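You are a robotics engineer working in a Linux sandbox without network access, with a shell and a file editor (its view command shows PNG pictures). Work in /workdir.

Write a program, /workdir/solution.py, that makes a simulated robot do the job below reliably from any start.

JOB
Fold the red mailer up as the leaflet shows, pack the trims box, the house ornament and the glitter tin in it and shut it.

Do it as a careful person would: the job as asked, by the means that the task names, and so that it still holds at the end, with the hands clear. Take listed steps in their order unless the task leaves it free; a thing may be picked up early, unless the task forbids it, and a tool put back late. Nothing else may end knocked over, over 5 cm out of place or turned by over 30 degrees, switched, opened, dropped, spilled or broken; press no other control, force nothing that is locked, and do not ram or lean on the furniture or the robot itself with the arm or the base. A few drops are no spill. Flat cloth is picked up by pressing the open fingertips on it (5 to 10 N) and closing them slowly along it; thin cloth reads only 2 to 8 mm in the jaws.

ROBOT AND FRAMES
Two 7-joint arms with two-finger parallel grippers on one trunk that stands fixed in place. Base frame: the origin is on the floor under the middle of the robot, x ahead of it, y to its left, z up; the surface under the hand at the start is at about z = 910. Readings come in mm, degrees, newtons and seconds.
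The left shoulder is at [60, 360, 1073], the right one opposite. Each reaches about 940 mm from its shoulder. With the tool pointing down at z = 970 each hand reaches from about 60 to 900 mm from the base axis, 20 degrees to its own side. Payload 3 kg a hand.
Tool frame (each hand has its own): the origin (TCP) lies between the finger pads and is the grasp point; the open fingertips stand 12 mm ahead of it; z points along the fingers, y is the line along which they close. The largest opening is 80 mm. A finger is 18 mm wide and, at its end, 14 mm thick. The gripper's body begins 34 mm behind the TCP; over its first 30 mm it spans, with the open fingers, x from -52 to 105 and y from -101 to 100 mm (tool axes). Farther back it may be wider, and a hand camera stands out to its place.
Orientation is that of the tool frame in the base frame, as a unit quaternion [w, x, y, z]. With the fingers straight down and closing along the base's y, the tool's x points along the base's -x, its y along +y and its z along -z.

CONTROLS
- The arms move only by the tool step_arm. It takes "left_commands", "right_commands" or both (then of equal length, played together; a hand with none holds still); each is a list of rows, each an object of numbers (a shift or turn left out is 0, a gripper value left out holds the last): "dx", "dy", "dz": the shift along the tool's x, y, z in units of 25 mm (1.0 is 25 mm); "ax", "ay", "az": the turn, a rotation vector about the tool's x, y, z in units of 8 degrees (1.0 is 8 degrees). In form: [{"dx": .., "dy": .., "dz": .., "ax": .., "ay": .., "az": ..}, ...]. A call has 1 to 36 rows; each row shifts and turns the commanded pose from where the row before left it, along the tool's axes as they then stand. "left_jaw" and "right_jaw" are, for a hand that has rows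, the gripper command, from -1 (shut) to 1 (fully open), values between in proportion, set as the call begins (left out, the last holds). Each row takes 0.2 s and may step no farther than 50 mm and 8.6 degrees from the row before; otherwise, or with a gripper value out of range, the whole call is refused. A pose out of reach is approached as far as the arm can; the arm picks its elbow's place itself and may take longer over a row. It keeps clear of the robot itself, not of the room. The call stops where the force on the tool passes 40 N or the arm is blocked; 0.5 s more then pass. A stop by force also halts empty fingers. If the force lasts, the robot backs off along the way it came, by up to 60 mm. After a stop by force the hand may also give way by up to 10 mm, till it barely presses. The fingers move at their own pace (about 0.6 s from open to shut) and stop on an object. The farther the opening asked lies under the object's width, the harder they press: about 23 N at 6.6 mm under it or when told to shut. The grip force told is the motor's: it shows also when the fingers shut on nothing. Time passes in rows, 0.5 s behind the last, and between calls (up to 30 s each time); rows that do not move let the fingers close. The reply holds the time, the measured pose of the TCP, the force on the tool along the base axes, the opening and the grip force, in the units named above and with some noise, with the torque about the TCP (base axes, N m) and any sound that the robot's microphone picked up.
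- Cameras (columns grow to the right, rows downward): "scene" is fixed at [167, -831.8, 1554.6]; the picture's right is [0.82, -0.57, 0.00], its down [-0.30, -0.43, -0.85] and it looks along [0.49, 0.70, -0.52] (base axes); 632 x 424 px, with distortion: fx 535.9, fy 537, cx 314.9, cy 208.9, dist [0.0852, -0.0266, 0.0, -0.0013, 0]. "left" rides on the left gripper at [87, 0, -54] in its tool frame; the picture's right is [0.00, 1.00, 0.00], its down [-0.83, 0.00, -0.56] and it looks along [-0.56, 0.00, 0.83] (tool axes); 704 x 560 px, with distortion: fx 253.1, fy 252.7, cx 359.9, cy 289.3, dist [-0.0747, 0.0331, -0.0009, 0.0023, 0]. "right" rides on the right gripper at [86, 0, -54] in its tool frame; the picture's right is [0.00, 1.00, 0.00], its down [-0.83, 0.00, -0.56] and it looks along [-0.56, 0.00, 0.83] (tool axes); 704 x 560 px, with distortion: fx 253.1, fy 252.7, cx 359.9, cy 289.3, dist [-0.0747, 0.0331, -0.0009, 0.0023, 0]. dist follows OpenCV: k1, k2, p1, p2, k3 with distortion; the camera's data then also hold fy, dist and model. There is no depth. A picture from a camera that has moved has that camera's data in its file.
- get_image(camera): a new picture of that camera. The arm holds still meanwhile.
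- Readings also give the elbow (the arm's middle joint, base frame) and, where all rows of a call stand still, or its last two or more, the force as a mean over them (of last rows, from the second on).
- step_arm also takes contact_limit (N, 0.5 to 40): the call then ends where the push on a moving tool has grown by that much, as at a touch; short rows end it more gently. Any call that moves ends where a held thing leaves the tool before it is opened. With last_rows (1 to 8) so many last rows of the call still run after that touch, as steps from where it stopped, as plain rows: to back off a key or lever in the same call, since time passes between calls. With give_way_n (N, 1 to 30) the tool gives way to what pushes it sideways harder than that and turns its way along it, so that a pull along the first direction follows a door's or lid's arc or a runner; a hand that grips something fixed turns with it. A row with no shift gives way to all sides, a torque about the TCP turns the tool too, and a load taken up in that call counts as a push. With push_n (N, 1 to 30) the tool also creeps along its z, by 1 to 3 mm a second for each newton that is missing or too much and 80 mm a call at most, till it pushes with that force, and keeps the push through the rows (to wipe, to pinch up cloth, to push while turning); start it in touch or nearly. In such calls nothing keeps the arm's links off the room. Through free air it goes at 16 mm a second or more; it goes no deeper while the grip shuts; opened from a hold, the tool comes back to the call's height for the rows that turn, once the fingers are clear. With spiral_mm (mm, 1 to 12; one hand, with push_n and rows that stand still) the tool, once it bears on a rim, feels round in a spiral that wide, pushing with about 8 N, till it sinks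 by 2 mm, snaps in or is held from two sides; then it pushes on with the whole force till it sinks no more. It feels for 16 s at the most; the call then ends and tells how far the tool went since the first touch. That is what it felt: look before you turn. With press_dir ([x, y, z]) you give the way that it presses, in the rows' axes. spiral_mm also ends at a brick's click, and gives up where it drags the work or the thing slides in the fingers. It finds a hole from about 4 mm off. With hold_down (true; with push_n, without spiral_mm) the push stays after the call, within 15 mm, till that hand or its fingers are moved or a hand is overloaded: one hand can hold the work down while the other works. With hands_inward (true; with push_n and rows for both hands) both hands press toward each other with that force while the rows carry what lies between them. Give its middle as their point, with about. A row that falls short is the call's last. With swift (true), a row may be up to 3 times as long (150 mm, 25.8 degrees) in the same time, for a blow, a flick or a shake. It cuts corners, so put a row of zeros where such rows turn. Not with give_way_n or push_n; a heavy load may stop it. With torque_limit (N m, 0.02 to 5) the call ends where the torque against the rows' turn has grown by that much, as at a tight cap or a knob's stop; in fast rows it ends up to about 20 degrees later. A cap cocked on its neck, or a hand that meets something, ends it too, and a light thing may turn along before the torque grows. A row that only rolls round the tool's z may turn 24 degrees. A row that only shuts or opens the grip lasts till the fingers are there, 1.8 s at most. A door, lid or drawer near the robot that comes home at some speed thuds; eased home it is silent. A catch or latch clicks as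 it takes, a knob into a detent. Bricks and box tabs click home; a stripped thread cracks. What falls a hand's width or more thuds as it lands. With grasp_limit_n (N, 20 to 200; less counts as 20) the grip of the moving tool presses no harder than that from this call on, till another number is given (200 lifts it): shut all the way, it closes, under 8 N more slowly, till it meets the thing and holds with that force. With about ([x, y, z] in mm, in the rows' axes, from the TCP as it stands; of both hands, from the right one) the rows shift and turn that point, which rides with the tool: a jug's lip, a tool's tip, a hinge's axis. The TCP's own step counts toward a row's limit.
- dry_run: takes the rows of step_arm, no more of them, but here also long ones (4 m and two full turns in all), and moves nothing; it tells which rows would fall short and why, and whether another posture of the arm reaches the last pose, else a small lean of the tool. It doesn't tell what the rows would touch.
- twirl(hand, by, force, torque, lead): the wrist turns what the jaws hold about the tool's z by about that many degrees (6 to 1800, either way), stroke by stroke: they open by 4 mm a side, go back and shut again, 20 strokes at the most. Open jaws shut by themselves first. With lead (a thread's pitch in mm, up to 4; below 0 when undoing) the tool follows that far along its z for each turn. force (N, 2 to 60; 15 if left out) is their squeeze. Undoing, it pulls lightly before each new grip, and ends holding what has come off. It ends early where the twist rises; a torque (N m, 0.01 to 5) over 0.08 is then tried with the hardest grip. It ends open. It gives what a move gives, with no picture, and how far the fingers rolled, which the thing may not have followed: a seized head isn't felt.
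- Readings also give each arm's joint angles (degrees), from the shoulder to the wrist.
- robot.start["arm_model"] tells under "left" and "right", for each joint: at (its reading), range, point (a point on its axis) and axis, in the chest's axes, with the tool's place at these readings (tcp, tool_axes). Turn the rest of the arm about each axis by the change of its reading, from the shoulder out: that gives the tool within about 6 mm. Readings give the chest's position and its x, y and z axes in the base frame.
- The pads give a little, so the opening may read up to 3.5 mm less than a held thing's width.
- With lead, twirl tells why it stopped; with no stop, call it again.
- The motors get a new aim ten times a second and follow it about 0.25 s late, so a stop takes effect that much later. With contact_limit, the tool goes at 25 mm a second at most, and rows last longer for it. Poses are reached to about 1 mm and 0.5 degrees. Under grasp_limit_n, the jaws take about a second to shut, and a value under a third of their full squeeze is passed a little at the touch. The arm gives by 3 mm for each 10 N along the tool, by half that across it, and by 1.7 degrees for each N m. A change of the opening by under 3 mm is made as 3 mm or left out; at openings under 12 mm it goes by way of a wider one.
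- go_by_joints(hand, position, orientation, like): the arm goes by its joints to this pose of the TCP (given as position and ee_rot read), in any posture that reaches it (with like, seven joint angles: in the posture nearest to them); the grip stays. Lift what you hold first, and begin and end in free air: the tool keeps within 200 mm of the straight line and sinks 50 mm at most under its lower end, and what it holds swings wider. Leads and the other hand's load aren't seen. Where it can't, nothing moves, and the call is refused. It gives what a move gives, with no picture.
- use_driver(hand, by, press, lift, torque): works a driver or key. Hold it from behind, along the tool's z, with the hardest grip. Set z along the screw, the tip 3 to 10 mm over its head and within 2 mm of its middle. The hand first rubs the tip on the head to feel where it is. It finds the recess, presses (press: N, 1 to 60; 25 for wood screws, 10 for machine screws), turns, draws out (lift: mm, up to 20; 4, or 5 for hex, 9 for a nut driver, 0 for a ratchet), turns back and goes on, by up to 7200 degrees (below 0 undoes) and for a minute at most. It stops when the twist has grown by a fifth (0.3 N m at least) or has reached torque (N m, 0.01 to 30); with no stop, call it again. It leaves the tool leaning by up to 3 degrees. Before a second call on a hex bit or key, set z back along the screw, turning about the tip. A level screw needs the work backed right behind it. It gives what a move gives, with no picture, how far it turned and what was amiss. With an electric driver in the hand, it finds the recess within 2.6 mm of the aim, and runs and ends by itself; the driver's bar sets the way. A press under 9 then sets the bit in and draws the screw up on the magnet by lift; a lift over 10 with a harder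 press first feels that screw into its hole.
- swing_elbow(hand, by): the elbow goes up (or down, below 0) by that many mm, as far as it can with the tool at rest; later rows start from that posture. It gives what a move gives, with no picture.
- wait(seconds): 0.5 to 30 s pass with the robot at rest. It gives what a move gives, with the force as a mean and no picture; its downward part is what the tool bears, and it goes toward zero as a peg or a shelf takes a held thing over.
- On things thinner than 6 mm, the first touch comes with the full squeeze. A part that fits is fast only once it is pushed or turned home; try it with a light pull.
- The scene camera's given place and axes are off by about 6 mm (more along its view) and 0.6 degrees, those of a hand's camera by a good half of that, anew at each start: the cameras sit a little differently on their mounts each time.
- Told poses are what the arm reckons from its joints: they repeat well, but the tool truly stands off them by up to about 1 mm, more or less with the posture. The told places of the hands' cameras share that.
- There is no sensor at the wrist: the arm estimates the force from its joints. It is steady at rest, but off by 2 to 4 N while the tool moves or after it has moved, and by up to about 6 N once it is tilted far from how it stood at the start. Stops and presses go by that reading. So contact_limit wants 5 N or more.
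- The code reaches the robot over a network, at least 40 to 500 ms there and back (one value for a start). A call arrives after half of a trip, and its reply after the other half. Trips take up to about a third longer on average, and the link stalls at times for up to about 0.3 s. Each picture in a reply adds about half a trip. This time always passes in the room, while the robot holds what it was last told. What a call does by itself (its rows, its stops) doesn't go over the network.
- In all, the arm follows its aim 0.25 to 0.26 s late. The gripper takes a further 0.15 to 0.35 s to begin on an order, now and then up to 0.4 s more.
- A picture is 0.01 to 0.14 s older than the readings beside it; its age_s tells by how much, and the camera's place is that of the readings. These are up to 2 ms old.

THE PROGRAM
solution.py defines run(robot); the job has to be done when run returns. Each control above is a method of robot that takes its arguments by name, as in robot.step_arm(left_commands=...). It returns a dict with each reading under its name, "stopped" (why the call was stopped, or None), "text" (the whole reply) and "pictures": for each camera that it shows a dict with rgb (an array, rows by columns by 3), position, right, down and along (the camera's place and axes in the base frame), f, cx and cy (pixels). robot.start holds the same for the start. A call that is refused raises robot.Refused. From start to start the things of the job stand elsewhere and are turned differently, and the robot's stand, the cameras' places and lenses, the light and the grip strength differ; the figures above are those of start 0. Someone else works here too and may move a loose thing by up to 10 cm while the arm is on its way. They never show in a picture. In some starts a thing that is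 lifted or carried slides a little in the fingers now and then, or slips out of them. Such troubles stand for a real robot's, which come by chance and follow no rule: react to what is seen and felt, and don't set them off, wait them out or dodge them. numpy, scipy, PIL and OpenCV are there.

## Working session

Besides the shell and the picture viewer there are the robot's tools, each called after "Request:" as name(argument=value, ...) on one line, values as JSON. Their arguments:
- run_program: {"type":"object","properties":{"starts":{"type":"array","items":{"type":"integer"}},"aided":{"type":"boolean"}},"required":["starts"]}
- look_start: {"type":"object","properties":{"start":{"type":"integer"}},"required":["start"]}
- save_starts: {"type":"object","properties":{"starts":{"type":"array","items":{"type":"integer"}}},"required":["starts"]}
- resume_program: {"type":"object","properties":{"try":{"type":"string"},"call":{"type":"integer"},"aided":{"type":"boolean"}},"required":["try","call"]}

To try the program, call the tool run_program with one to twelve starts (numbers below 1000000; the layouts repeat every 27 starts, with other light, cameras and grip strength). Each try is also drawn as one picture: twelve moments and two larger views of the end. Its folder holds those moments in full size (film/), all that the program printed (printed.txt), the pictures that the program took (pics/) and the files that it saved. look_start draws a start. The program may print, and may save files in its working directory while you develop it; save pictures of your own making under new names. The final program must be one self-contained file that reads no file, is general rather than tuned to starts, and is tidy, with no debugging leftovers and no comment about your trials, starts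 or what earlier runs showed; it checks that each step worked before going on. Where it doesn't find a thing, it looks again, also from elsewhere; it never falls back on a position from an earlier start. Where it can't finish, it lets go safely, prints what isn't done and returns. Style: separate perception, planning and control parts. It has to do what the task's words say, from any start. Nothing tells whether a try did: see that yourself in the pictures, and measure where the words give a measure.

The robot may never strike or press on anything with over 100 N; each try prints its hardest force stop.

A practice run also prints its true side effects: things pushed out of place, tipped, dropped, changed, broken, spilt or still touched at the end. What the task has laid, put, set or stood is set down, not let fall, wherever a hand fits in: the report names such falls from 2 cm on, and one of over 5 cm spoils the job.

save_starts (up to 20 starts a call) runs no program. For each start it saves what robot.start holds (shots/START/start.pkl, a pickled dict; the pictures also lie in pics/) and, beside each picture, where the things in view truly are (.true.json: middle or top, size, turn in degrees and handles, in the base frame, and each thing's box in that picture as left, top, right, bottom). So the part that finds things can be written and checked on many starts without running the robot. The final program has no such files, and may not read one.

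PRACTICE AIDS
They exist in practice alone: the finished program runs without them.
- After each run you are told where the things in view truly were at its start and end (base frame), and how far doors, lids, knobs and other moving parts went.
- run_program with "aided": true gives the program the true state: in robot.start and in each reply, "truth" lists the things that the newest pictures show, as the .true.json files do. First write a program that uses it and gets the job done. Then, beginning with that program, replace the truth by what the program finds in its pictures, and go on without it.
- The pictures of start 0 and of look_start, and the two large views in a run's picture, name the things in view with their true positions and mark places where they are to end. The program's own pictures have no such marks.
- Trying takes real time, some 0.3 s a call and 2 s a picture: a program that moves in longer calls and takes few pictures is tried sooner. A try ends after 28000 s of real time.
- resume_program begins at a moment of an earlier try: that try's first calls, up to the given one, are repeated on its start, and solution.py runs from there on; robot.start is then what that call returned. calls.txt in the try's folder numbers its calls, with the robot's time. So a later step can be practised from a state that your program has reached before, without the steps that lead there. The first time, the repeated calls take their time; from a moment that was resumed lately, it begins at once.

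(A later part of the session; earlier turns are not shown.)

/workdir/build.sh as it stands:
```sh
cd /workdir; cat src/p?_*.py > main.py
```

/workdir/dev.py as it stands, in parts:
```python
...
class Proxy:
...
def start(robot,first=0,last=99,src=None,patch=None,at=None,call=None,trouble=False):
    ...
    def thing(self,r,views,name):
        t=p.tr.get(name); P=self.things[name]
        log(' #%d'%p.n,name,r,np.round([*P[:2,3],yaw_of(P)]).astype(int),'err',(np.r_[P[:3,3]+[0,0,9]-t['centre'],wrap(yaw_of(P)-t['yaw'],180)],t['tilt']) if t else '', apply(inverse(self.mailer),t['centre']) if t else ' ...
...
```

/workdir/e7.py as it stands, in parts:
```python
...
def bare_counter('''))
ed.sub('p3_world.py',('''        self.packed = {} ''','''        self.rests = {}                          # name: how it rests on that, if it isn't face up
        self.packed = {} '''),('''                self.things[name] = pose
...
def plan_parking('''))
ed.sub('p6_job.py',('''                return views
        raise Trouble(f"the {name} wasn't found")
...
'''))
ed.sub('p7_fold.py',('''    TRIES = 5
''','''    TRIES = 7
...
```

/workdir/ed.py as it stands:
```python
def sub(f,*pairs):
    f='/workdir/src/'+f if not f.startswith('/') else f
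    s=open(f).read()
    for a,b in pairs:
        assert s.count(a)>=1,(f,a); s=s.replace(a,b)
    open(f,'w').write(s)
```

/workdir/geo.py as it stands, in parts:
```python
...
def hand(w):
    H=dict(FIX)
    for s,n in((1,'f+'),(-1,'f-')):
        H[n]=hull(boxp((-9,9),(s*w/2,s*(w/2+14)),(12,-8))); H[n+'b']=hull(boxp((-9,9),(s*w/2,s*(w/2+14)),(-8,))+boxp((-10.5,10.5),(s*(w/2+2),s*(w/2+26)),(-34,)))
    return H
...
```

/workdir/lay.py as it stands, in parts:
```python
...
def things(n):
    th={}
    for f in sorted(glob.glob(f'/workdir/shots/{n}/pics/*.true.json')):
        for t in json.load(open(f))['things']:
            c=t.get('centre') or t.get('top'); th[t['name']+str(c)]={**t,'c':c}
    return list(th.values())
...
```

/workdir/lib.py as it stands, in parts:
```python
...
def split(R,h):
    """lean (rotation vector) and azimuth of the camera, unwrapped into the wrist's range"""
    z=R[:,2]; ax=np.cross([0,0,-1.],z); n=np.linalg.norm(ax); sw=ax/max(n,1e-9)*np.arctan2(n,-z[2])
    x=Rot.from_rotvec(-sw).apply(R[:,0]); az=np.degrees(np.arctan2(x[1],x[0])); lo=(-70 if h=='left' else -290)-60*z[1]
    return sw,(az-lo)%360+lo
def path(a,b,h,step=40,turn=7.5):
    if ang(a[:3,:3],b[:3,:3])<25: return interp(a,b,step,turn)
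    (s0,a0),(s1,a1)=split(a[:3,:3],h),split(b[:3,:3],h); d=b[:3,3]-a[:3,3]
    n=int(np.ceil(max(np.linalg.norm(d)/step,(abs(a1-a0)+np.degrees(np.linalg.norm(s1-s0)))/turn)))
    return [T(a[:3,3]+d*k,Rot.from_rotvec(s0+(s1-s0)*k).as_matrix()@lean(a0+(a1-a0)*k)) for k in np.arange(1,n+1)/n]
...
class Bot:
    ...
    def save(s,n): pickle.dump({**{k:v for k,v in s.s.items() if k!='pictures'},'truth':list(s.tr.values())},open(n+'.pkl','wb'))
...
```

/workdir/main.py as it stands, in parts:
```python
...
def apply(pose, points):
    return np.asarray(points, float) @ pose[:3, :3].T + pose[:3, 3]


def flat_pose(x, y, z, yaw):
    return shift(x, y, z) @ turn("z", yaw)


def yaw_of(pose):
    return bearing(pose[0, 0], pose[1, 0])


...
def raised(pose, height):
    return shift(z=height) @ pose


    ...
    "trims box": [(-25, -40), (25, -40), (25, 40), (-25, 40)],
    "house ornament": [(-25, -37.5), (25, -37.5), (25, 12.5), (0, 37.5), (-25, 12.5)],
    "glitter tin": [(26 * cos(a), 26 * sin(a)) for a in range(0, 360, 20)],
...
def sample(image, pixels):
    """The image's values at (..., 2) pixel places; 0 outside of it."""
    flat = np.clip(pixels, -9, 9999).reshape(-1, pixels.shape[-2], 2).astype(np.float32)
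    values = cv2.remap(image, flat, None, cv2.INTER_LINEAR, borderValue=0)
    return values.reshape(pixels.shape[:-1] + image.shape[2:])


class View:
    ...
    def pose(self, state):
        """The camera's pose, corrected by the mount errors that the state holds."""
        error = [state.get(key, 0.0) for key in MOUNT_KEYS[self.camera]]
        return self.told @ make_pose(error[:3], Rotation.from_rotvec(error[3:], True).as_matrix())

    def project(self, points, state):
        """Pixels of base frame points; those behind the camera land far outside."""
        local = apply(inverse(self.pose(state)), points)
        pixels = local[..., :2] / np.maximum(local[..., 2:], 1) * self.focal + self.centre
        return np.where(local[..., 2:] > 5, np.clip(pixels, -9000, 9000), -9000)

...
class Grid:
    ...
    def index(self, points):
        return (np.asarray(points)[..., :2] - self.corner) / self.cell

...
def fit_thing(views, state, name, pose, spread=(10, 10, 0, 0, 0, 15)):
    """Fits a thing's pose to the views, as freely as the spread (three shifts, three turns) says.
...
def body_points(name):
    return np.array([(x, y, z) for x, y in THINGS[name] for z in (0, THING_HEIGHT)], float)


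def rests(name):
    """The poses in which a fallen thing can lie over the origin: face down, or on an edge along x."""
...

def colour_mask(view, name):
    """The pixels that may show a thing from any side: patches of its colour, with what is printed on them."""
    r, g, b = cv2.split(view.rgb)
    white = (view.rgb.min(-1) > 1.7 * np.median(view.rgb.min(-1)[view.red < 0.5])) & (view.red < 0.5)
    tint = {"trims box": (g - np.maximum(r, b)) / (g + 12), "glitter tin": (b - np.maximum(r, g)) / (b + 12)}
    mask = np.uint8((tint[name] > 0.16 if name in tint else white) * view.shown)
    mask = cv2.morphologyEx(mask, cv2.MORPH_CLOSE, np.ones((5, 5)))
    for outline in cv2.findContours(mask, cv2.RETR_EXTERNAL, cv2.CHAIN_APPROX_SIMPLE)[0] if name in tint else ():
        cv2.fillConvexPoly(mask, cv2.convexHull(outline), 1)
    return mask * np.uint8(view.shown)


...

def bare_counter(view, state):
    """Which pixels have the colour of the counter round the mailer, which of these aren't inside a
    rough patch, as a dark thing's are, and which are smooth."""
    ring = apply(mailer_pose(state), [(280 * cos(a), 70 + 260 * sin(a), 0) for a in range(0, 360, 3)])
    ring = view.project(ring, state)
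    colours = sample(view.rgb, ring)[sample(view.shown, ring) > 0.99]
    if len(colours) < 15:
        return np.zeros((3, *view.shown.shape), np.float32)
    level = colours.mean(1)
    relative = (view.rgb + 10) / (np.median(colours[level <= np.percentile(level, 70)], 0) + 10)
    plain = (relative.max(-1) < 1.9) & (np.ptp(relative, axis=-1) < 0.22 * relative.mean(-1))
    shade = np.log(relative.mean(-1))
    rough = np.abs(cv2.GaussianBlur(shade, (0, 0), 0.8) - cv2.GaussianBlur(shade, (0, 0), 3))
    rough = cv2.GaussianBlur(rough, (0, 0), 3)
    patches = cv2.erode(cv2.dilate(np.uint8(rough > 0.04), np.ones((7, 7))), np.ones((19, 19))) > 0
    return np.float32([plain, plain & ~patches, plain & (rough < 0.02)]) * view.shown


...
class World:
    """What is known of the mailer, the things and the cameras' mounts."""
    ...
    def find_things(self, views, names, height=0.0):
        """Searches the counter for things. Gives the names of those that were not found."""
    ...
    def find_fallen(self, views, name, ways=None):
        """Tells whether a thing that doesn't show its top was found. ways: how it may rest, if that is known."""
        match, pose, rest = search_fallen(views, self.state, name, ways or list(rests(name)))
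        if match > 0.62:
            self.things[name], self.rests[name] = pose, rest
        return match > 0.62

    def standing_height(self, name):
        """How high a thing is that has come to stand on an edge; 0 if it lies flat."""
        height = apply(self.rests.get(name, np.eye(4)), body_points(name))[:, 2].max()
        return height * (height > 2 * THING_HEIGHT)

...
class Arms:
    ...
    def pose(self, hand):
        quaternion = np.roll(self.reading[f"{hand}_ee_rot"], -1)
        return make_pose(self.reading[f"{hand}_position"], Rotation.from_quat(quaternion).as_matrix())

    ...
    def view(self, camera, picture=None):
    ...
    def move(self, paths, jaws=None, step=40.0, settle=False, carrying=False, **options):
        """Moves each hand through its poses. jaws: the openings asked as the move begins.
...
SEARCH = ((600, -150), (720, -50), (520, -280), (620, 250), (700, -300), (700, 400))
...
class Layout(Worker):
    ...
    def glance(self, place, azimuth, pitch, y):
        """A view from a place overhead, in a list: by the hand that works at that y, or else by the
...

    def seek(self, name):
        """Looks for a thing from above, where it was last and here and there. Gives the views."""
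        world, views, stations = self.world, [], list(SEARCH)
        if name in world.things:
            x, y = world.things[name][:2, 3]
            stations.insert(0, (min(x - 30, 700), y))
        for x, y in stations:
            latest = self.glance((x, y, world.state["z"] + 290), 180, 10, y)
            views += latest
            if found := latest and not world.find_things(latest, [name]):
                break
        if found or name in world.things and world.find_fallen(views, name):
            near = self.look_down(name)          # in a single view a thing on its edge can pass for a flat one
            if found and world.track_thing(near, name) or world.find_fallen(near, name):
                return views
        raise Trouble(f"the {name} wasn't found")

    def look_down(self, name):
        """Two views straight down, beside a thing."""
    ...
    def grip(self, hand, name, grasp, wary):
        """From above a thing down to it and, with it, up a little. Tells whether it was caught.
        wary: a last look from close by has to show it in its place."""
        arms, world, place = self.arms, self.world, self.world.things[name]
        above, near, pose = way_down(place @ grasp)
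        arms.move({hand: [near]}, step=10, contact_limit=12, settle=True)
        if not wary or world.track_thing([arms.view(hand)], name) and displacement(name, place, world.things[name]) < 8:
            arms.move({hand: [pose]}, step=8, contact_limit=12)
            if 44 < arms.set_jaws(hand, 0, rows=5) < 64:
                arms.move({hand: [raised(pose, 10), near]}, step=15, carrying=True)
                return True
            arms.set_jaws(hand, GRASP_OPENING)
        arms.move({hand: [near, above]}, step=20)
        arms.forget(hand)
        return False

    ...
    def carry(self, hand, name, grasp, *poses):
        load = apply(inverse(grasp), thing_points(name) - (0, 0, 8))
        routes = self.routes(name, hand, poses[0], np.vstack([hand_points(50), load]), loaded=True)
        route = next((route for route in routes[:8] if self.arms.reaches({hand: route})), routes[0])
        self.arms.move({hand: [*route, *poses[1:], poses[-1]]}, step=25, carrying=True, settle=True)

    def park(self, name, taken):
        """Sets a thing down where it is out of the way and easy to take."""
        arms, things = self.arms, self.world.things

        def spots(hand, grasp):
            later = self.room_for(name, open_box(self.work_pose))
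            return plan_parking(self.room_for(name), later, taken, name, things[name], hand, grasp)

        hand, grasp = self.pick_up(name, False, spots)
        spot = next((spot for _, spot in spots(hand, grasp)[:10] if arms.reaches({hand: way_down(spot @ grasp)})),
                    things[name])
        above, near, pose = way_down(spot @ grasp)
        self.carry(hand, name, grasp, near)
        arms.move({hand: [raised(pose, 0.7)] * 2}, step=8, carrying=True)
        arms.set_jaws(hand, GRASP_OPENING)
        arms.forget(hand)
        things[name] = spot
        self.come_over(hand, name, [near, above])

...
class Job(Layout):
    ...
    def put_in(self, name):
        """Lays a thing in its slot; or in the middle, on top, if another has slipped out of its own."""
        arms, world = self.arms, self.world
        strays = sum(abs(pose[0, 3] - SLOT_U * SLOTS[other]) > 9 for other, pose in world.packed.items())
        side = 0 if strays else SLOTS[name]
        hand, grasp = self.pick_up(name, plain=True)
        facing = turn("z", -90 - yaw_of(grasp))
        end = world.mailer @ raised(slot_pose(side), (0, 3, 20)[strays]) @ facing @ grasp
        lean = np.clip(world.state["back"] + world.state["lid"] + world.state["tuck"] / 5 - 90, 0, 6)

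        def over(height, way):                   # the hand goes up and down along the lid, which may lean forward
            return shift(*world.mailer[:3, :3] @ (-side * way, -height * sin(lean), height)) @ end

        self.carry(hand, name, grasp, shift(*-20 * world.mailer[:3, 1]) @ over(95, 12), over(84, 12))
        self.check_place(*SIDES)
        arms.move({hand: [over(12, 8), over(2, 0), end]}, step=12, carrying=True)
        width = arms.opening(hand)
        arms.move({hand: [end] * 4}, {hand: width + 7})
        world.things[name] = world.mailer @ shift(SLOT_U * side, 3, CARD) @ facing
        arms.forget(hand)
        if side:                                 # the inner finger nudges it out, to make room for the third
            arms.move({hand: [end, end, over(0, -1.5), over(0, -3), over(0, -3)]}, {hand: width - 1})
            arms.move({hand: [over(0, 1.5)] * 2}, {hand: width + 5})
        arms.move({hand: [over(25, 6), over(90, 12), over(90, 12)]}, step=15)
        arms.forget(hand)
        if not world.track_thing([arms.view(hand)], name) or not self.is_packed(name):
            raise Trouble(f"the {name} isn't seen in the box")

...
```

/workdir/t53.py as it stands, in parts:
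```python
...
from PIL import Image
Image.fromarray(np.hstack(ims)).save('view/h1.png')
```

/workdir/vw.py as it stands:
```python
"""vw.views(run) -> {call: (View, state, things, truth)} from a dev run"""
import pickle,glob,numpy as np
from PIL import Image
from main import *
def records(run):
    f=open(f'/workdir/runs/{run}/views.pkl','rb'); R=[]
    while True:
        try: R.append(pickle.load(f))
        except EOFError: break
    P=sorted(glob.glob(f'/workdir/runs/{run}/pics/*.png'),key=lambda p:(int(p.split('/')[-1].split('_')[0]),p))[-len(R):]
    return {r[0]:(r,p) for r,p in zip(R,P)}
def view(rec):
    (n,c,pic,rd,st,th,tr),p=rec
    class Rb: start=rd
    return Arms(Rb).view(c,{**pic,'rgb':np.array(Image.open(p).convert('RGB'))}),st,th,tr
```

```bash
cd /workdir; cat src/p5_control.py
```

```text
# =================================================================================================
# Control
# =================================================================================================

class OutOfReach(Trouble):
    """The arm can't follow a path; nothing of its last part was moved."""


class Blocked(Trouble):
    """A hand has met something on its way."""


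class LostGrip(Trouble):
    """What a hand held has left its fingers."""


def rotation_between(a, b):
    return Rotation.from_matrix(a[:3, :3].T @ b[:3, :3]).as_rotvec(degrees=True)


def lean_and_azimuth(pose, hand):
    """The hand's lean as a rotation vector, and its camera's azimuth within the wrist's range."""
    z = pose[:3, 2]
    axis = np.cross((0, 0, -1.0), z)
    size = np.linalg.norm(axis)
    lean = axis / max(size, 1e-9) * bearing(-z[2], size)
    x = Rotation.from_rotvec(-lean, degrees=True).apply(pose[:3, 0])
    lowest = (-70 if hand == "left" else -290) - 60 * z[1]
    return lean, (bearing(x[0], x[1]) - lowest) % 360 + lowest


def between(a, b, hand, step, swing=7.5, least=1):
    """Poses from a to b, no more than a step and a swing apart, b included."""
    way, rotation = b[:3, 3] - a[:3, 3], rotation_between(a, b)
    angle = np.linalg.norm(rotation)
    if angle < 25:
        def axes(k):
            return a[:3, :3] @ Rotation.from_rotvec(rotation * k, degrees=True).as_matrix()
    else:
        (lean, azimuth), (end_lean, end_azimuth) = lean_and_azimuth(a, hand), lean_and_azimuth(b, hand)
        angle = abs(end_azimuth - azimuth) + np.linalg.norm(end_lean - lean)

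        def axes(k):
            leaning = Rotation.from_rotvec(lean + (end_lean - lean) * k, degrees=True).as_matrix()
            return leaning @ downward(azimuth + (end_azimuth - azimuth) * k)[:3, :3]
    count = int(np.ceil(max(np.linalg.norm(way) / step, angle / swing, least) - 1e-6))
    return [make_pose(a[:3, 3] + way * k, axes(k)) for k in np.arange(1, count + 1) / count]


def rows_along(poses):
    rows = []
    for a, b in zip(poses, poses[1:]):
        values = [*apply(inverse(a), b[:3, 3]) / 25, *rotation_between(a, b) / 8]
        rows.append(dict(zip(("dx", "dy", "dz", "ax", "ay", "az"), map(float, values))))
    return rows


ELBOW_UP = (0, -25, 20, 143, 35, 36, -45)        # joint angles of either arm at its lookout
ELBOW_OUT = (-80, 45, 125, 142, -55, 40, 30)


class Arms:
    """Moves the hands along base frame poses and keeps the newest readings."""

    ROWS = 36

    def __init__(self, robot):
        self.robot, self.reading = robot, robot.start
        self.aim = {hand: self.pose(hand) for hand in SIDES}
        self.asked = dict.fromkeys(SIDES, OPEN)
        self.leaning = {}                        # hand: how its aim was shifted to press straight
        self.trail = []                          # (poses, openings) that lead back to free air
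        self.clicks = 0

    def pose(self, hand):
        quaternion = np.roll(self.reading[f"{hand}_ee_rot"], -1)
        return make_pose(self.reading[f"{hand}_position"], Rotation.from_quat(quaternion).as_matrix())

    def force(self, hand):
        return np.array(self.reading[f"{hand}_force"])

    def opening(self, hand):
        return self.reading[f"{hand}_gripper_width"]

    def view(self, camera, picture=None):
        if picture is None:
            reply = self.robot.get_image(camera=camera)
            self.clicks += "click" in self._heard(reply)
            picture = reply["pictures"][camera]
        hands = {hand: (self.pose(hand), self.opening(hand), np.array(self.reading[f"{hand}_elbow"]))
                 for hand in SIDES}
        return View(camera, picture, hands)

    def reaches(self, paths):
        """Whether the arms can follow the paths, told without moving."""
        return self._in_reach({f"{hand}_commands": rows_along([self.aim[hand], *poses[:self.ROWS]])
                               for hand, poses in self._fill(paths, 120, 25).items()})

    def move(self, paths, jaws=None, step=40.0, settle=False, carrying=False, **options):
        """Moves each hand through its poses. jaws: the openings asked as the move begins.
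        settle: the move ends in free air, where the aim can be set to the measured pose.
        carrying: it is a trouble if what the fingers hold leaves them."""
        ahead = self._fill(paths, step)
        openings = {f"{hand}_jaw": float(opening) * 2 / OPEN - 1 for hand, opening in (jaws or {}).items()}
        self.trail.append(({hand: [self.aim[hand]] for hand in paths}, dict(self.asked)))
        self.asked.update(jaws or {})
        while any(ahead.values()):
            commands = {f"{hand}_commands": rows_along([self.aim[hand], *poses[:self.ROWS]])
                        for hand, poses in ahead.items()}
            length = max(sum(np.abs(list(row.values())).sum() for row in rows) for rows in commands.values())
            if length > 2.5 and not self._in_reach(commands):
                raise OutOfReach(f"a move of the {' and '.join(paths)} hand is out of reach")
            try:
                self.reading = self.robot.step_arm(**commands, **openings, **options)
            except self.robot.Refused as refusal:
                raise Trouble(f"a move was refused: {refusal}")
            self.clicks += "click" in self._heard(self.reading)
            stop = self.reading["stopped"]
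            row = re.search(r"row (\d+)", stop or "")
            done = min(int(row.group(1)) - 1 if row else self.ROWS, len(next(iter(ahead.values()))) - bool(stop))
            for hand, poses in ahead.items():
                self.trail[-1][0][hand] += poses[:done]
                self.aim[hand] = self.trail[-1][0][hand][-1]
            ahead = {hand: poses[done:] for hand, poses in ahead.items()}
            if not stop:
                continue
            self.aim.update({hand: self.pose(hand) for hand in paths})
            if "held thing" not in stop:
                raise Blocked(stop.split(";")[0])
            if carrying:
                self.forget(*paths)
                raise LostGrip("the thing left the fingers")
            ahead = self._fill(ahead, step)
        if settle:
            self.aim.update({hand: self.pose(hand) for hand in paths})

    def take_posture(self, hand, joints):
        """Keeps the tool's pose, in free air, and bends the arm about as the joint angles say."""
        if np.abs(np.subtract(self.reading[f"{hand}_joint angles"], joints)[[0, 2]]).max() < 45:
            return
        quaternion = np.roll(Rotation.from_matrix(self.aim[hand][:3, :3]).as_quat(), 1)
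        try:
            self.reading = self.robot.go_by_joints(hand=hand, position=self.aim[hand][:3, 3].tolist(),
                                                   orientation=quaternion.tolist(), like=list(joints))
        except self.robot.Refused:
            return
        self.aim[hand] = self.pose(hand)

    def set_jaws(self, hand, opening, rows=4):
        """Gives the fingers time to get to the opening or to meet something. Tells where they are."""
        self.move({hand: [self.aim[hand]] * rows}, {hand: opening})
        return self.opening(hand)

    def press(self, hand, pose, force):
        """Presses down at the pose and stays so, without dragging what is under the fingers."""
        self.move({hand: [raised(pose, 3)]})
        options = dict(press_dir=[float(-a) for a in pose[2, :3]], hold_down=True)
        self.leaning[hand] = np.zeros(3)
        for push in (9, force):
            self.move({hand: [self.aim[hand]] * 5}, push_n=push, **options)
        self.leaning[hand] = self.force(hand) * (0.3, 0.3, 0)
        self.move({hand: [shift(*self.leaning[hand]) @ self.aim[hand]] * 2}, push_n=force, **options)
        del self.trail[-3:]

    def ease_off(self, hand, height=20.0):
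        """Ends a press."""
        start = shift(*-self.leaning.pop(hand)) @ self.aim[hand]
        try:
            self.move({hand: [raised(start, 9), raised(start, 9 + height)]}, step=3, settle=True)
        except Trouble:
            self.move({hand: [raised(self.aim[hand], height)]}, step=3, settle=True)
        self.trail.pop()

    def forget(self, *hands):
        """The hands are in free air, so their ways there need never be gone back."""
        for (poses, _), hand in itertools.product(self.trail, hands):
            poses.pop(hand, None)
        self.trail = [entry for entry in self.trail if entry[0]]

    def go_back(self):
        """Takes the hands back the way they came, opening them where they had closed."""
        for hand in list(self.leaning):
            self.ease_off(hand)
        trail = list(self.trail)
        for poses, openings in reversed(trail):
            with suppress(Trouble):
                self.move({hand: path[::-1] for hand, path in poses.items()}, step=20)
            for hand in poses:
                if openings[hand] > self.asked[hand]:
                    with suppress(Trouble):
                        self.set_jaws(hand, openings[hand])
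        self.trail = []

    def _fill(self, paths, step, swing=7.5):
        """Lists of poses, a row apart, that lead the hands through their paths in step."""
        filled = {hand: [self.aim[hand]] for hand in paths}
        for index in range(max(map(len, paths.values()))):
            legs = {hand: (filled[hand][-1], path[min(index, len(path) - 1)], hand, step, swing)
                    for hand, path in paths.items()}
            count = max(len(between(*leg)) for leg in legs.values())
            for hand, leg in legs.items():
                filled[hand] += between(*leg, count)
        return {hand: poses[1:] for hand, poses in filled.items()}

    def _in_reach(self, commands):
        try:
            return self.robot.dry_run(**commands)["text"].startswith("every row is in reach")
        except self.robot.Refused:
            return False

    @staticmethod
    def _heard(reply):
        return "".join(line for line in reply["text"].splitlines() if line.startswith("heard"))
```

```bash
cd /workdir; cat > t54.py <<'EOF'
import vw, sys, numpy as np, cv2
from main import *
from PIL import Image
def crops(run,calls,pos):
    R=vw.records(run); out=[]
    for c in calls:
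        if c not in R: continue
        v,st,th,tr=vw.view(R[c])
        p=v.project(np.array([pos],float),st)[0]
        if not(0<p[0]<v.rgb.shape[1] and 0<p[1]<v.rgb.shape[0]) or R[c][0][1]=='scene': continue
        if sample(v.shown,p[None])[0]<0.5: continue
        m=colour_mask(v,'house ornament')
        a=np.uint8(np.clip(v.rgb*1.3,0,255)); b=a.copy(); b[m>0]=(255,0,255)
        f=lambda im:cv2.resize(cv2.getRectSubPix(im,(130,130),(float(p[0]),float(p[1]))),(195,195))
        a,b=f(a),f(b); cv2.putText(a,str(c),(2,15),0,0.5,(255,255,0))
        out.append(np.vstack([a,b]))
    return out
A=crops('168_start131',range(455,502),(528,-55,935))
B=crops('168_start111',range(475,620),(539,-92,919))
print(len(A),len(B))
al=A+B[:20-len(A)]
while len(al)%10: al.append(al[0]*0)
Image.fromarray(np.vstack([np.hstack(al[i:i+10]) for i in range(0,len(al),10)])).save('view/h1.png')
EOF
python t54.py
```

```text
7 20
```

View /workdir/view/h1.png

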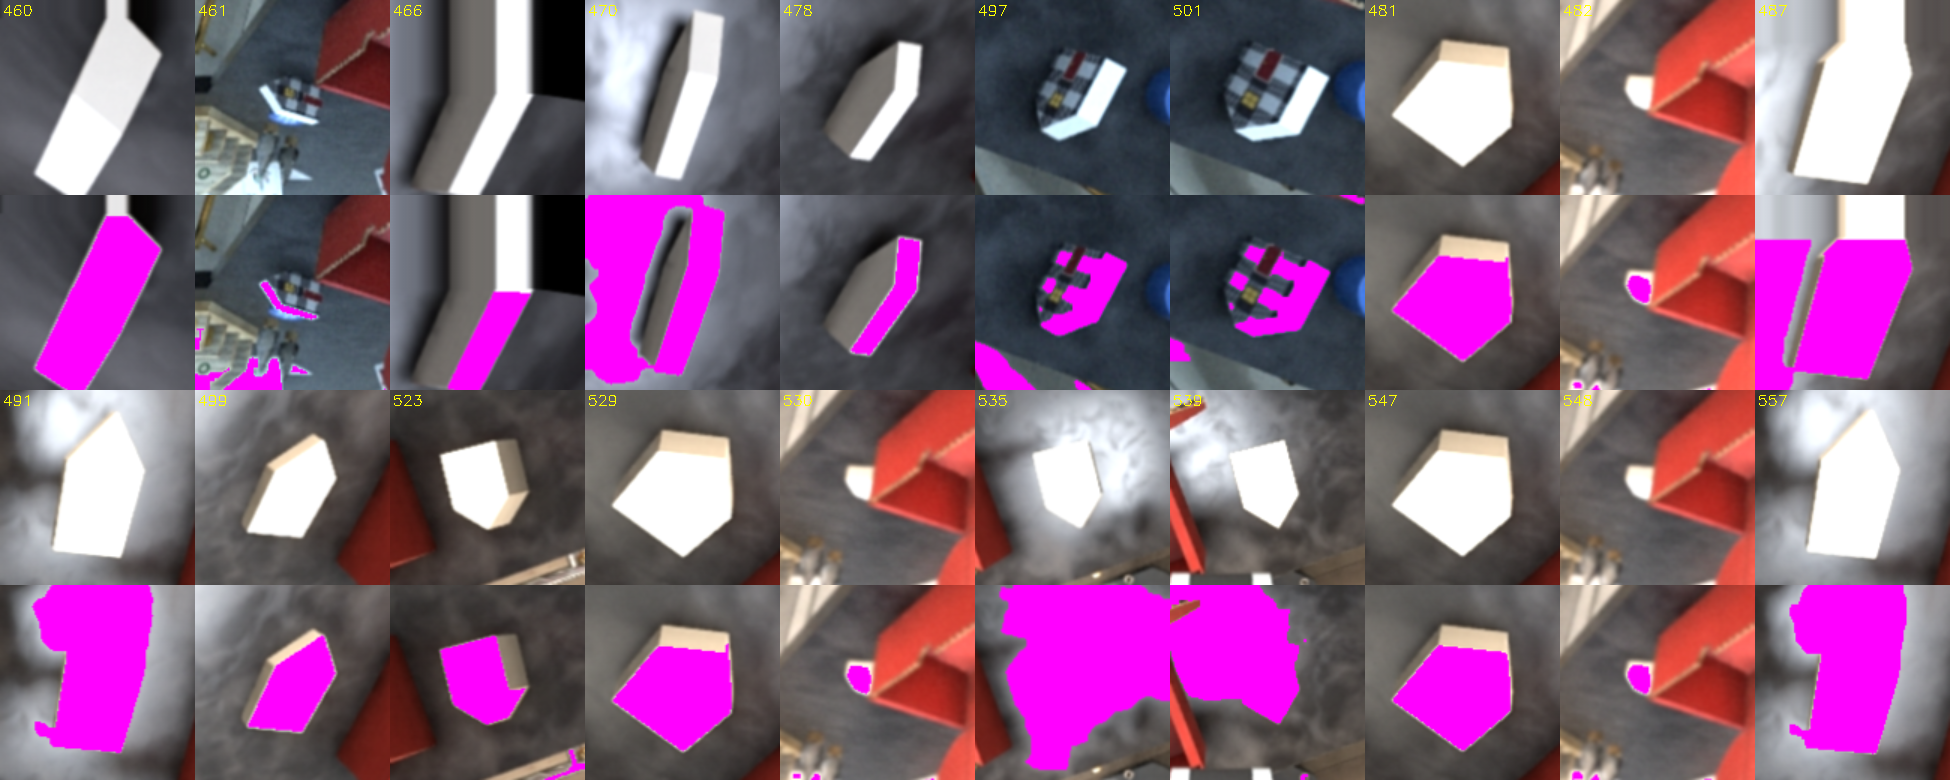

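```bash
cd /workdir; grep -n "TROUBLE\|house\|INBOX" runs/133_start81/log.txt | cut -c1-200 | tail -20; cat > t55.py <<'EOF'
import vw, sys, numpy as np, cv2
from main import *
R=vw.records('133_start81')
for c in sorted(R):
    if 425<c<490 and R[c][0][1]!='scene':
        v,st,th,tr=vw.view(R[c])
        w=World(910.); w.state=st; w.things=dict(th)
        t=[x for x in tr or [] if x['name']=='house ornament']
        print(c,R[c][0][1],np.round(v.pose(st)[:3,3]),w.find_things([v],['house ornament']),t and (t[0]['centre'],t[0]['yaw']), np.round(th['house ornament'][:3,3]), t and max(fit_thing([v],st,'house ornament',flat_pose(*t[0]['centre'][:2],913,t[0]['yaw']+k))[1] for k in (0,180)))
EOF
python t55.py; grep -n "THINGS = " -A6 src/p1_model.py
```

```text
11: #25 house ornament True [480 -79 -32] err (array([ 0.2, -0.5,  0. ,  0.6]), 0) [ 125.4 -178.4    9. ]
15:  .#30 MOVED house ornament [480 -78 919 -33] -> [478 -80 951 -33   0] since 29
17:  .#34 MOVED house ornament [478 -80 951 -33] -> [ 648 -341  952   45    0] since 30
19:  .#35 MOVED house ornament [ 648 -341  952   45] -> [ 647 -339  920   45    0] since 34
23: #39 house ornament True [ 647 -340   45] err (array([ 0.6, -0.9,  0. , -0.2]), 0) [ 431.1 -131.4    9. ]
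285:  #412 INBOX trims box [-52.   5.  -1.]
294:== 9 pack the house ornament call 423 t=688
297: #429 house ornament True [ 647 -340   45] err (array([ 0.6, -1.1,  0. , -0. ]), 0) [480.1 126.2   9. ]
301:  .#434 MOVED house ornament [ 646 -340  919   45] -> [ 648 -342  951   45    0] since 433
303:  .#437 MOVED house ornament [ 648 -342  951   45] -> [501 -99 949 -77  20] since 434
305:  .#439 MOVED house ornament [501 -99 949 -77] -> [515  91 922 -90   0] since 437
306:  #439 INBOX house ornament [51. -6.  0.]
309:== TROUBLE #439 the thing left the fingers
329: #480 fallen house ornament True 0.75 h75 [525 194 170] true [515  91 922 -90   0]
334: #488 fallen house ornament True 0.81 h0 [527 195 -96] true [515  91 922 -90   0]
355:  #515 INBOX glitter tin [-2.  0. -0.]
371:  .#534 MOVED house ornament [514  90 922 -90] -> [509  48 922 -90   0] since 533
386:  #556 INBOX trims box [-54.1   5.1  -2. ]
429 right [ 716. -413. 1059.] [] ([646.0, -339.0, 919.0], 45.0) [ 647. -340.  910.] 0.876451232545628
447 right [ 340.  -85. 1140.] ['house ornament'] ([515.0, 91.0, 922.0], -90.0) [ 647. -340.  910.] 0.0
448 left [ 337.  373. 1142.] ['house ornament'] ([515.0, 91.0, 922.0], -90.0) [ 647. -340.  910.] 0.8912636014558142
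453 right [ 525. -338. 1235.] ['house ornament'] ([515.0, 91.0, 922.0], -90.0) [ 647. -340.  910.] 0.0
457 right [ 509. -149. 1235.] ['house ornament'] ([515.0, 91.0, 922.0], -90.0) [ 647. -340.  910.] 0.43766885716849907
461 right [ 630.  -49. 1235.] ['house ornament'] ([515.0, 91.0, 922.0], -90.0) [ 647. -340.  910.] 0.0
465 right [ 429. -279. 1235.] ['house ornament'] ([515.0, 91.0, 922.0], -90.0) [ 647. -340.  910.] 0.0
470 left [ 524.  247. 1240.] ['house ornament'] ([515.0, 91.0, 922.0], -90.0) [ 647. -340.  910.] 0.9510266324497676
475 right [ 610. -298. 1235.] ['house ornament'] ([515.0, 91.0, 922.0], -90.0) [ 647. -340.  910.] 0.0
480 left [ 605.  398. 1240.] ['house ornament'] ([515.0, 91.0, 922.0], -90.0) [ 647. -340.  910.] 0.0
484 left [ 513.  158. 1266.] [] ([515.0, 91.0, 922.0], -90.0) [525. 194. 910.] 0.8837731924732525
488 left [ 561.  260. 1266.] [] ([515.0, 91.0, 922.0], -90.0) [525. 194. 910.] 0.9134573660905039
183:THINGS = {                                       # outlines seen from above; the width is along x
184-    "trims box": [(-25, -40), (25, -40), (25, 40), (-25, 40)],
185-    "house ornament": [(-25, -37.5), (25, -37.5), (25, 12.5), (0, 37.5), (-25, 12.5)],
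186-    "glitter tin": [(26 * cos(a), 26 * sin(a)) for a in range(0, 360, 20)],
187-}
188-
189-TIP = 12.0                                       # the fingertips stand this far ahead of the TCP
```

```bash
cd /workdir; cp -r src src_bak16; cat > e8.py <<'EOF'
import ed
s=open('/workdir/src/p3_things.py').read()
a=s.index('def colour_mask'); b=s.index('def bare_counter')
new='''def colour_map(view, name):
    """Where a thing may show from any side: patches of its colour, with what is printed on them.
    The house's white is told by its brightness, to set it off from glare."""
    r, g, b = cv2.split(view.rgb)
    if name == "house ornament":
        level = view.rgb.min(-1)
        return level * (level > 1.7 * np.median(level[view.red < 0.5])) * (view.red < 0.5) * view.shown
    tint = (g - np.maximum(r, b)) / (g + 12) if name == "trims box" else (b - np.maximum(r, g)) / (b + 12)
    mask = cv2.morphologyEx(np.uint8((tint > 0.16) * view.shown), cv2.MORPH_CLOSE, np.ones((5, 5)))
    for outline in cv2.findContours(mask, cv2.RETR_EXTERNAL, cv2.CHAIN_APPROX_SIMPLE)[0]:
        cv2.fillConvexPoly(mask, cv2.convexHull(outline), 1)
    return mask * view.shown


def coloured_parts(name, rest):
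    """The corners of the convex parts that show a thing's colour. The house is white only where it faces up."""
    body = apply(rest, body_points(name))
    if name != "house ornament":
        return [body]
    faces = [body[::2]] + [np.roll(body, -k, 0)[:4] for k in range(0, len(body), 2)]
    outward = [face.mean(0) - body.mean(0) for face in faces]
    return [face for face, way in zip(faces, outward) if way[2] > 0.3 * np.linalg.norm(way)]


def overlap_share(view, colours, parts):
    """How well convex parts, given by their corners' pixels, fill a patch of a colour map; from 0 to 1."""
    corner = np.maximum(np.vstack(parts).min(0).astype(int) - 8, 0)
    window = tuple(map(slice, corner[::-1], np.vstack(parts).max(0).astype(int)[::-1] + 9))
    colours, inside = colours[window], np.zeros(colours[window].shape, np.uint8)
    for pixels in parts:
        cv2.fillConvexPoly(inside, cv2.convexHull(np.int32((pixels - corner) * 8)), 1, shift=3)
    ring, inside = cv2.dilate(inside, np.ones((11, 11))) > inside, (inside > 0) & (view.shown[window] > 0)
    if not inside.any():
        return 0.0
    patch = colours > 0.7 * np.median(colours[inside]) + 0.3 * np.median(colours[ring])
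    return (inside & patch).sum() / (inside | ring & patch).sum()


def search_fallen(views, state, name, ways, last, possible):
    """Looks for a thing by its colour and its silhouettes alone, as it rests in one of these ways, at its
    last place and wherever that is possible(x, y). Gives how well they match, from 0 to 1, the level
    pose under it and how it rests on that."""
    z = state["z"]
    maps, shapes = [colour_map(view, name) for view in views], [coloured_parts(name, rest) for rest in ways]

    def match(place, way):
        scores, pose = [], flat_pose(*place[:2], z, place[2])
        for view, colours in zip(views, maps) if possible(*place[:2]) else ():
            parts = [view.project(apply(pose, part), state) for part in shapes[way]]
            if sample(view.shown, np.vstack(parts)).mean() > 0.8:
                scores.append(overlap_share(view, colours, parts))
        return sum(scores) / (len(scores) + 0.1)

    places = [last]
    for view, colours in zip(views, maps):
        _, _, blobs, middles = cv2.connectedComponentsWithStats(np.uint8(colours > 0))
        eye, rays = view.pose(state)[:3, 3], view.rays(middles[1:], state)
        for area, ray in zip(blobs[1:, cv2.CC_STAT_AREA], rays):
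            distances = (z + np.array([20, 45]) - eye[2]) / min(ray[2], -0.01)
            if distances[0] < 700 and 500 < area * distances[0] ** 2 / view.focal.prod() < 9000:
                places += [(eye + ray * distance)[:2] for distance in distances]
    guesses = [((*place, yaw), way) for place in places for yaw in range(0, 360, 30) for way in range(len(ways))]
    best = (0.0, None, None)
    for place, way in sorted(guesses, key=lambda guess: -match(*guess))[:12]:
        for step in (12, 8, 6, 4, 3, 2, 1.5, 1):
            place = max((place + step * np.array(move) for move in itertools.product((0, -1, 1), repeat=3)),
                        key=lambda option: match(option, way))
        best = max(best, (match(place, way), flat_pose(*place[:2], z, place[2]), ways[way]), key=lambda fit: fit[0])
    return best


'''
open('/workdir/src/p3_things.py','w').write(s[:a]+new+s[b:])
ed.sub('p3_world.py',('''        """Tells whether a thing that doesn't show its top was found. ways: how it may rest, if that is known."""
        match, pose, rest = search_fallen(views, self.state, name, ways or list(rests(name)))
''','''        """Tells whether a thing that doesn't show its top was found. ways: how it may rest, if that is known."""
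        last, reach = self.things[name][:2, 3], 200 if name == "house ornament" else 600
        others = [pose[:2, 3] for other, pose in self.things.items() if other != name]

        def possible(*place):
            return np.hypot(*place - last) < reach and all(np.hypot(*place - other) > 35 for other in others)

        match, pose, rest = search_fallen(views, self.state, name, ways or list(rests(name)), last, possible)
'''))
EOF
python e8.py; bash build.sh; cat > t56.py <<'EOF'
import vw, sys, numpy as np, cv2, time, main
from main import *
from multiprocessing import Pool
H,T,G='house ornament','trims box','glitter tin'
C=[('168_start131',H,(528,-90),[466,470,474,478,483,488,493]),('168_start131',H,(528,-90),[470,478]),('168_start131',H,(528,-90),[497,501]),('168_start131',H,(528,-90),[497]),('168_start131',H,(528,-90),[501]),('168_start131',H,(528,-90),[460]),
('168_start131',H,(548,200),[497,501]),
('168_start111',H,(530,-110),range(484,515)),('168_start111',H,(530,-110),range(516,524)),('168_start111',H,(539,-92),[535,539]),('168_start111',H,(539,-92),[535]),('168_start111',H,(539,-92),[539]),('168_start111',H,(539,-92),[529]),('168_start111',H,(539,-92),[487]),
('133_start81',H,(515,80),range(450,481)),('133_start81',H,(515,80),[484,488]),
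('168_start119',G,(560,-100),range(608,639)),('168_start119',G,(565,-115),range(640,648)),('168_start119',G,(565,-115),[660]),('168_start119',G,(565,-115),[663]),('168_start119',G,(565,200),[677]),
('154_start122',T,(520,-60),range(590,621)),('154_start122',T,(538,-32),range(622,630)),('154_start122',T,(538,-32),range(778,809)),('154_start122',T,(538,-67),range(810,818)),
('157_start138',T,(530,40),range(434,465)),('157_start138',T,(530,40),range(466,474)),
('116_start41',T,(700,-195),range(443,474)),('116_start41',T,(700,-195),range(480,511)),('116_start41',T,(700,-195),[518]),('116_start41',T,(700,-195),[523]),('116_start41',G,(700,-195),range(669,700)),('116_start41',G,(700,-195),[707]),
]
def f(c):
    run,name,last,calls=c
    try: R=vw.records(run)
    except Exception as e: return str(e)
    V=[vw.view(R[k]) for k in calls if k in R and R[k][0][1]!='scene']
    if not V: return 'none'
    w=World(910.); w.state=V[-1][1]; w.things=dict(V[-1][2]); w.things[name]=flat_pose(*last,910,0)
    tr=[x for v in V for x in v[3] or [] if x['name']==name]
    sf=main.search_fallen; S=[]
    def g(*a): r=sf(*a); S.append(r[0]); return r
    main.search_fallen=g; t=time.time(); ok=w.find_fallen([v[0] for v in V],name); main.search_fallen=sf
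    P=w.things[name]
    return '%s %s %d views: %s %.2f h%d %s true %s  %.1fs'%(run,name[:5],len(V),ok,S[0],w.standing_height(name),np.round([*P[:2,3],yaw_of(P)]),tr and (tr[-1]['centre'],tr[-1]['yaw'],tr[-1]['tilt']),time.time()-t)
for r in Pool(6).imap(f,C): print(r)
EOF
python t56.py
```

```text
168_start131 house 7 views: True 0.86 h50 [529. -56. 170.] true ([528.0, -55.0, 935.0], -30.0, 90)  23.1s
168_start131 house 2 views: True 0.84 h50 [530. -57. 169.] true ([528.0, -55.0, 935.0], -30.0, 90)  12.2s
168_start131 house 2 views: True 0.83 h50 [528. -52. 172.] true ([528.0, -55.0, 935.0], -30.0, 90)  8.4s
168_start131 house 1 views: True 0.80 h50 [528. -52. 172.] true ([528.0, -55.0, 935.0], -30.0, 90)  4.3s
168_start131 house 1 views: True 0.79 h50 [529. -52. 172.] true ([528.0, -55.0, 935.0], -30.0, 90)  5.6s
168_start131 house 1 views: True 0.84 h50 [528. -53. 172.] true ([528.0, -55.0, 935.0], -30.0, 90)  4.7s
168_start131 house 2 views: True 0.64 h75 [398. 258.  64.] true ([528.0, -55.0, 935.0], -30.0, 90)  6.8s
168_start111 house 7 views: True 0.89 h0 [539. -91.  84.] true ([539.0, -92.0, 919.0], -95.0, 180)  22.8s
168_start111 house 2 views: True 0.86 h0 [538. -94.  84.] true ([539.0, -92.0, 919.0], -95.0, 180)  6.6s
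168_start111 house 2 views: True 0.88 h0 [540. -92.  86.] true ([539.0, -92.0, 919.0], -95.0, 180)  9.5s
168_start111 house 1 views: True 0.83 h0 [539. -92.  84.] true ([539.0, -92.0, 919.0], -95.0, 180)  4.3s
168_start111 house 1 views: True 0.84 h0 [540. -90.  85.] true ([539.0, -92.0, 919.0], -95.0, 180)  4.5s
168_start111 house 1 views: True 0.87 h0 [538. -90.  84.] true ([539.0, -92.0, 919.0], -95.0, 180)  5.3s
168_start111 house 1 views: True 0.69 h75 [ 533. -104.   66.] true ([539.0, -92.0, 919.0], -95.0, 180)  4.9s
133_start81 house 7 views: False 0.36 h0 [515.  80.   0.] true ([515.0, 91.0, 922.0], -90.0, 0)  18.9s
133_start81 house 2 views: False 0.61 h0 [515.  80.   0.] true ([515.0, 91.0, 922.0], -90.0, 0)  6.9s
168_start119 glitt 7 views: True 0.92 h0 [ 566. -115.   27.] true ([565.0, -115.0, 919.0], -52.0, 180)  18.3s
168_start119 glitt 2 views: True 0.87 h0 [ 568. -115.    6.] true ([565.0, -115.0, 919.0], -52.0, 180)  6.5s
168_start119 glitt 1 views: True 0.88 h0 [ 565. -114.   42.] true ([565.0, -115.0, 919.0], -52.0, 180)  6.1s
168_start119 glitt 1 views: True 0.86 h0 [ 564. -114.   25.] true ([565.0, -115.0, 919.0], -52.0, 180)  6.3s
168_start119 glitt 1 views: True 0.78 h0 [565. 203.   5.] true ([559.0, 201.0, 922.0], -88.0, 180)  4.1s
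154_start122 trims 7 views: True 0.90 h50 [538. -32.   0.] true ([537.0, -32.0, 935.0], -90.0, 90)  16.7s
154_start122 trims 2 views: True 0.78 h50 [539. -32.   2.] true ([537.0, -32.0, 935.0], -90.0, 90)  8.7s
154_start122 trims 7 views: True 0.90 h0 [538. -67.  90.] true ([537.0, -66.0, 919.0], 90.0, 180)  20.4s
154_start122 trims 2 views: True 0.86 h0 [536. -66.  91.] true ([537.0, -66.0, 919.0], 90.0, 180)  8.9s
157_start138 trims 7 views: True 0.62 h80 [536.  48. 162.] true ([542.0, 50.0, 948.0], -89.0, 45)  15.6s
157_start138 trims 2 views: True 0.72 h0 [536.  45.  98.] true ([542.0, 50.0, 948.0], -89.0, 45)  8.2s
116_start41 trims 6 views: True 0.71 h80 [ 759. -194.   91.] true ([759.0, -194.0, 950.0], -90.0, 90)  18.6s
116_start41 trims 5 views: True 0.85 h0 [ 705. -195.   92.] true ([709.0, -195.0, 919.0], -90.0, 180)  16.1s
116_start41 trims 1 views: True 0.86 h0 [ 709. -195.   91.] true ([709.0, -195.0, 919.0], -90.0, 180)  4.4s
116_start41 trims 1 views: True 0.87 h0 [ 709. -194.   90.] true ([709.0, -195.0, 919.0], -90.0, 180)  5.0s
116_start41 glitt 7 views: True 0.77 h0 [ 714. -195.   20.] true ([715.0, -197.0, 919.0], 113.0, 180)  11.7s
116_start41 glitt 1 views: True 0.86 h0 [ 715. -198.    5.] true ([715.0, -197.0, 919.0], 113.0, 180)  3.3s
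```

```bash
cd /workdir; cat > e9.py <<'EOF'
import ed
ed.sub('p3_world.py',('''        last, reach = self.things[name][:2, 3], 200 if name == "house ornament" else 600
        others =''','''        reach, least = (200, 0.7) if name == "house ornament" else (600, 0.62)       # much else is white
        last = self.things[name][:2, 3]
        others ='''),('''        if match > 0.62:
            self.things[name], self.rests[name] = pose, rest
        return match > 0.62
''','''        if match > least:
            self.things[name], self.rests[name] = pose, rest
        return match > least
'''))
ed.sub('p6_job.py',('''    def seek(self, name):
        """Looks for a thing from above, where it was last and here and there. Gives the views."""
        world, views, stations = self.world, [], list(SEARCH)
        if name in world.things:
            x, y = world.things[name][:2, 3]
            stations.insert(0, (min(x - 30, 700), y))
        for x, y in stations:
            latest = self.glance((x, y, world.state["z"] + 290), 180, 10, y)
            views += latest
''','''    def search_views(self, name):
        """Lists of views from above: of the place where a thing was last, then from here and there."""
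        z = self.world.state["z"] + 290
        if name in self.world.things:
            x, y = self.world.things[name][:2, 3]
            yield self.glance((min(x - 30, 700), y, z), 180, 10, y)
            with suppress(OutOfReach):
                yield self.look_down(name)
        for x, y in SEARCH:
            yield self.glance((x, y, z), 180, 10, y)

    def seek(self, name):
        """Looks for a thing that may lie anywhere and anyhow. Gives the views."""
        world, views = self.world, []
        for latest in self.search_views(name):
            views += latest
'''),
('''                arms.move({hand: [raised(pose, 10), near]}, step=15, carrying=True)
''','''                self.bear(hand, name, raised(pose, 10), near, step=15)
'''),
('''        self.arms.move({hand: [*route, *poses[1:], poses[-1]]}, step=25, carrying=True, settle=True)
''','''        self.bear(hand, name, *route, *poses[1:], poses[-1], step=25, settle=True)

    def bear(self, hand, name, *poses, **options):
        """Moves a hand that holds a thing. One that slips out is expected under the hand."""
        try:
            self.arms.move({hand: poses}, carrying=True, **options)
        except LostGrip:
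            self.world.things[name] = flat_pose(*self.arms.pose(hand)[:2, 3], self.world.state["z"], 0)
            raise
'''),
('''        arms.move({hand: [raised(pose, 0.7)] * 2}, step=8, carrying=True)
''','''        self.bear(hand, name, *[raised(pose, 0.7)] * 2, step=8)
'''))
ed.sub('p7_fold.py',('''        arms.move({hand: [over(12, 8), over(2, 0), end]}, step=12, carrying=True)
''','''        self.bear(hand, name, over(12, 8), over(2, 0), end, step=12)
'''))
EOF
python e9.py; bash build.sh; awk 'length>120' main.py; grep -n "carrying" main.py; sed -n '/^def plan_topples/,/^def /p' src/p4_room.py; grep -n "#45[0-9]\|#46[0-2]" runs/168_start131/log.txt | cut -c1-170; cat wrapper_solution.py; cat solution.py
```

```text
1587:    def move(self, paths, jaws=None, step=40.0, settle=False, carrying=False, **options):
1590:        carrying: it is a trouble if what the fingers hold leaves them."""
1618:            if carrying:
2075:            self.arms.move({hand: poses}, carrying=True, **options)
def plan_topples(room, name, pose, height):
    """(cost, hand, its poses) of pushes that tip over a thing that stands on an edge, along the pose's x."""
    hand, points = "right" if pose[1, 3] < 150 else "left", hand_points(0)
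    ways = []
    for face, (cost, touch) in itertools.product((90, -90), pushing_hands()):
        poses = [pose @ turn("z", face) @ shift(x, 0, 0.7 * height) @ touch for x in sweep(-17, 0.3 * height, 8)]
        bed = room.clearance([pose @ turn("z", face) @ shift(x=height / 2 + 9) @ turn("z", 90)], thing_points(name))[0]
        cost += sum(awkwardness(room, hand, each, points) for each in (poses[0], poses[-1])) + max(25 - bed, 0) / 10
        ways += [(cost, hand, poses)] * int(bed > 0)
    return ranked(ways, 7)


def plan_parking(room, later, taken, name, pose, hand, grasp):
315:  .#450 MOVED house ornament [ 677 -221  951  -91] -> [ 525 -102  952  117   20] since 447
316:  .#450 t=740 put_in>carry:2034 r p[528 -98 959] F[-1  2  0] w49.3 g33  HELD[ 3.7 -0.3  7.9] tilt 20 | [ 22   9  13 124 -23  55  22]
317:  .#452 MOVED house ornament [ 525 -102  952  117] -> [528 -56 935  81  88] since 450
318:  .#452 t=743 put_in>carry:2034 r p[ 534   15 1033] F[1 2 1] w16.2 g0  | [ 31  17  15 101 -24  74  54]
319:  #452 put_in>carry:2034 stopped in row 12 (right hand): the held thing left the tool; the commanded pose is now the measured one heard: thud
320:== TROUBLE #452 the thing left the fingers
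321:  .#454 t=748 stand_by>travel:1813 r p[ 429 -369 1200] F[1 4 1] w0.0 g22  | [ 15 -36 -13 133  -7  82   6]
322:  .#455 t=749 stand_by>travel:1813 l p[ 430  390 1200] F[ 0  0 -1] w29.6 g0  | [ -5 -34   0 132   0  82  -5]
323:  .#457 t=754 look>retire:1721 r p[ 446   34 1146] F[1 1 2] w0.0 g23  | [ 34 -16  11 138   5  23  -2]
324:  .#459 t=758 look>retire:1721 l p[ 450  354 1145] F[1 2 1] w29.6 g0  | [ 14 -46 -20 155  16  46 -58]
325: #461 pack>look 0.88 [558 193 -91] err [ 0.7 -0.2  0.1]
import sys; sys.path.insert(0,'/workdir')
import dev
def run(robot): dev.start(robot)
import sys; sys.path.insert(0,'/workdir')
import dev
def run(robot): dev.start(robot)
```

```bash
cd /workdir; cat > solution.py <<'EOF'
import sys; sys.path.insert(0,'/workdir')
import dev
from main import *
def patch(job): job.world.things['house ornament']=flat_pose(534,15,910,0)
def run(robot): dev.start(robot, first=9, src='168_start131', call=452, trouble=True, patch=patch)
EOF
```

```text
(no output)
```

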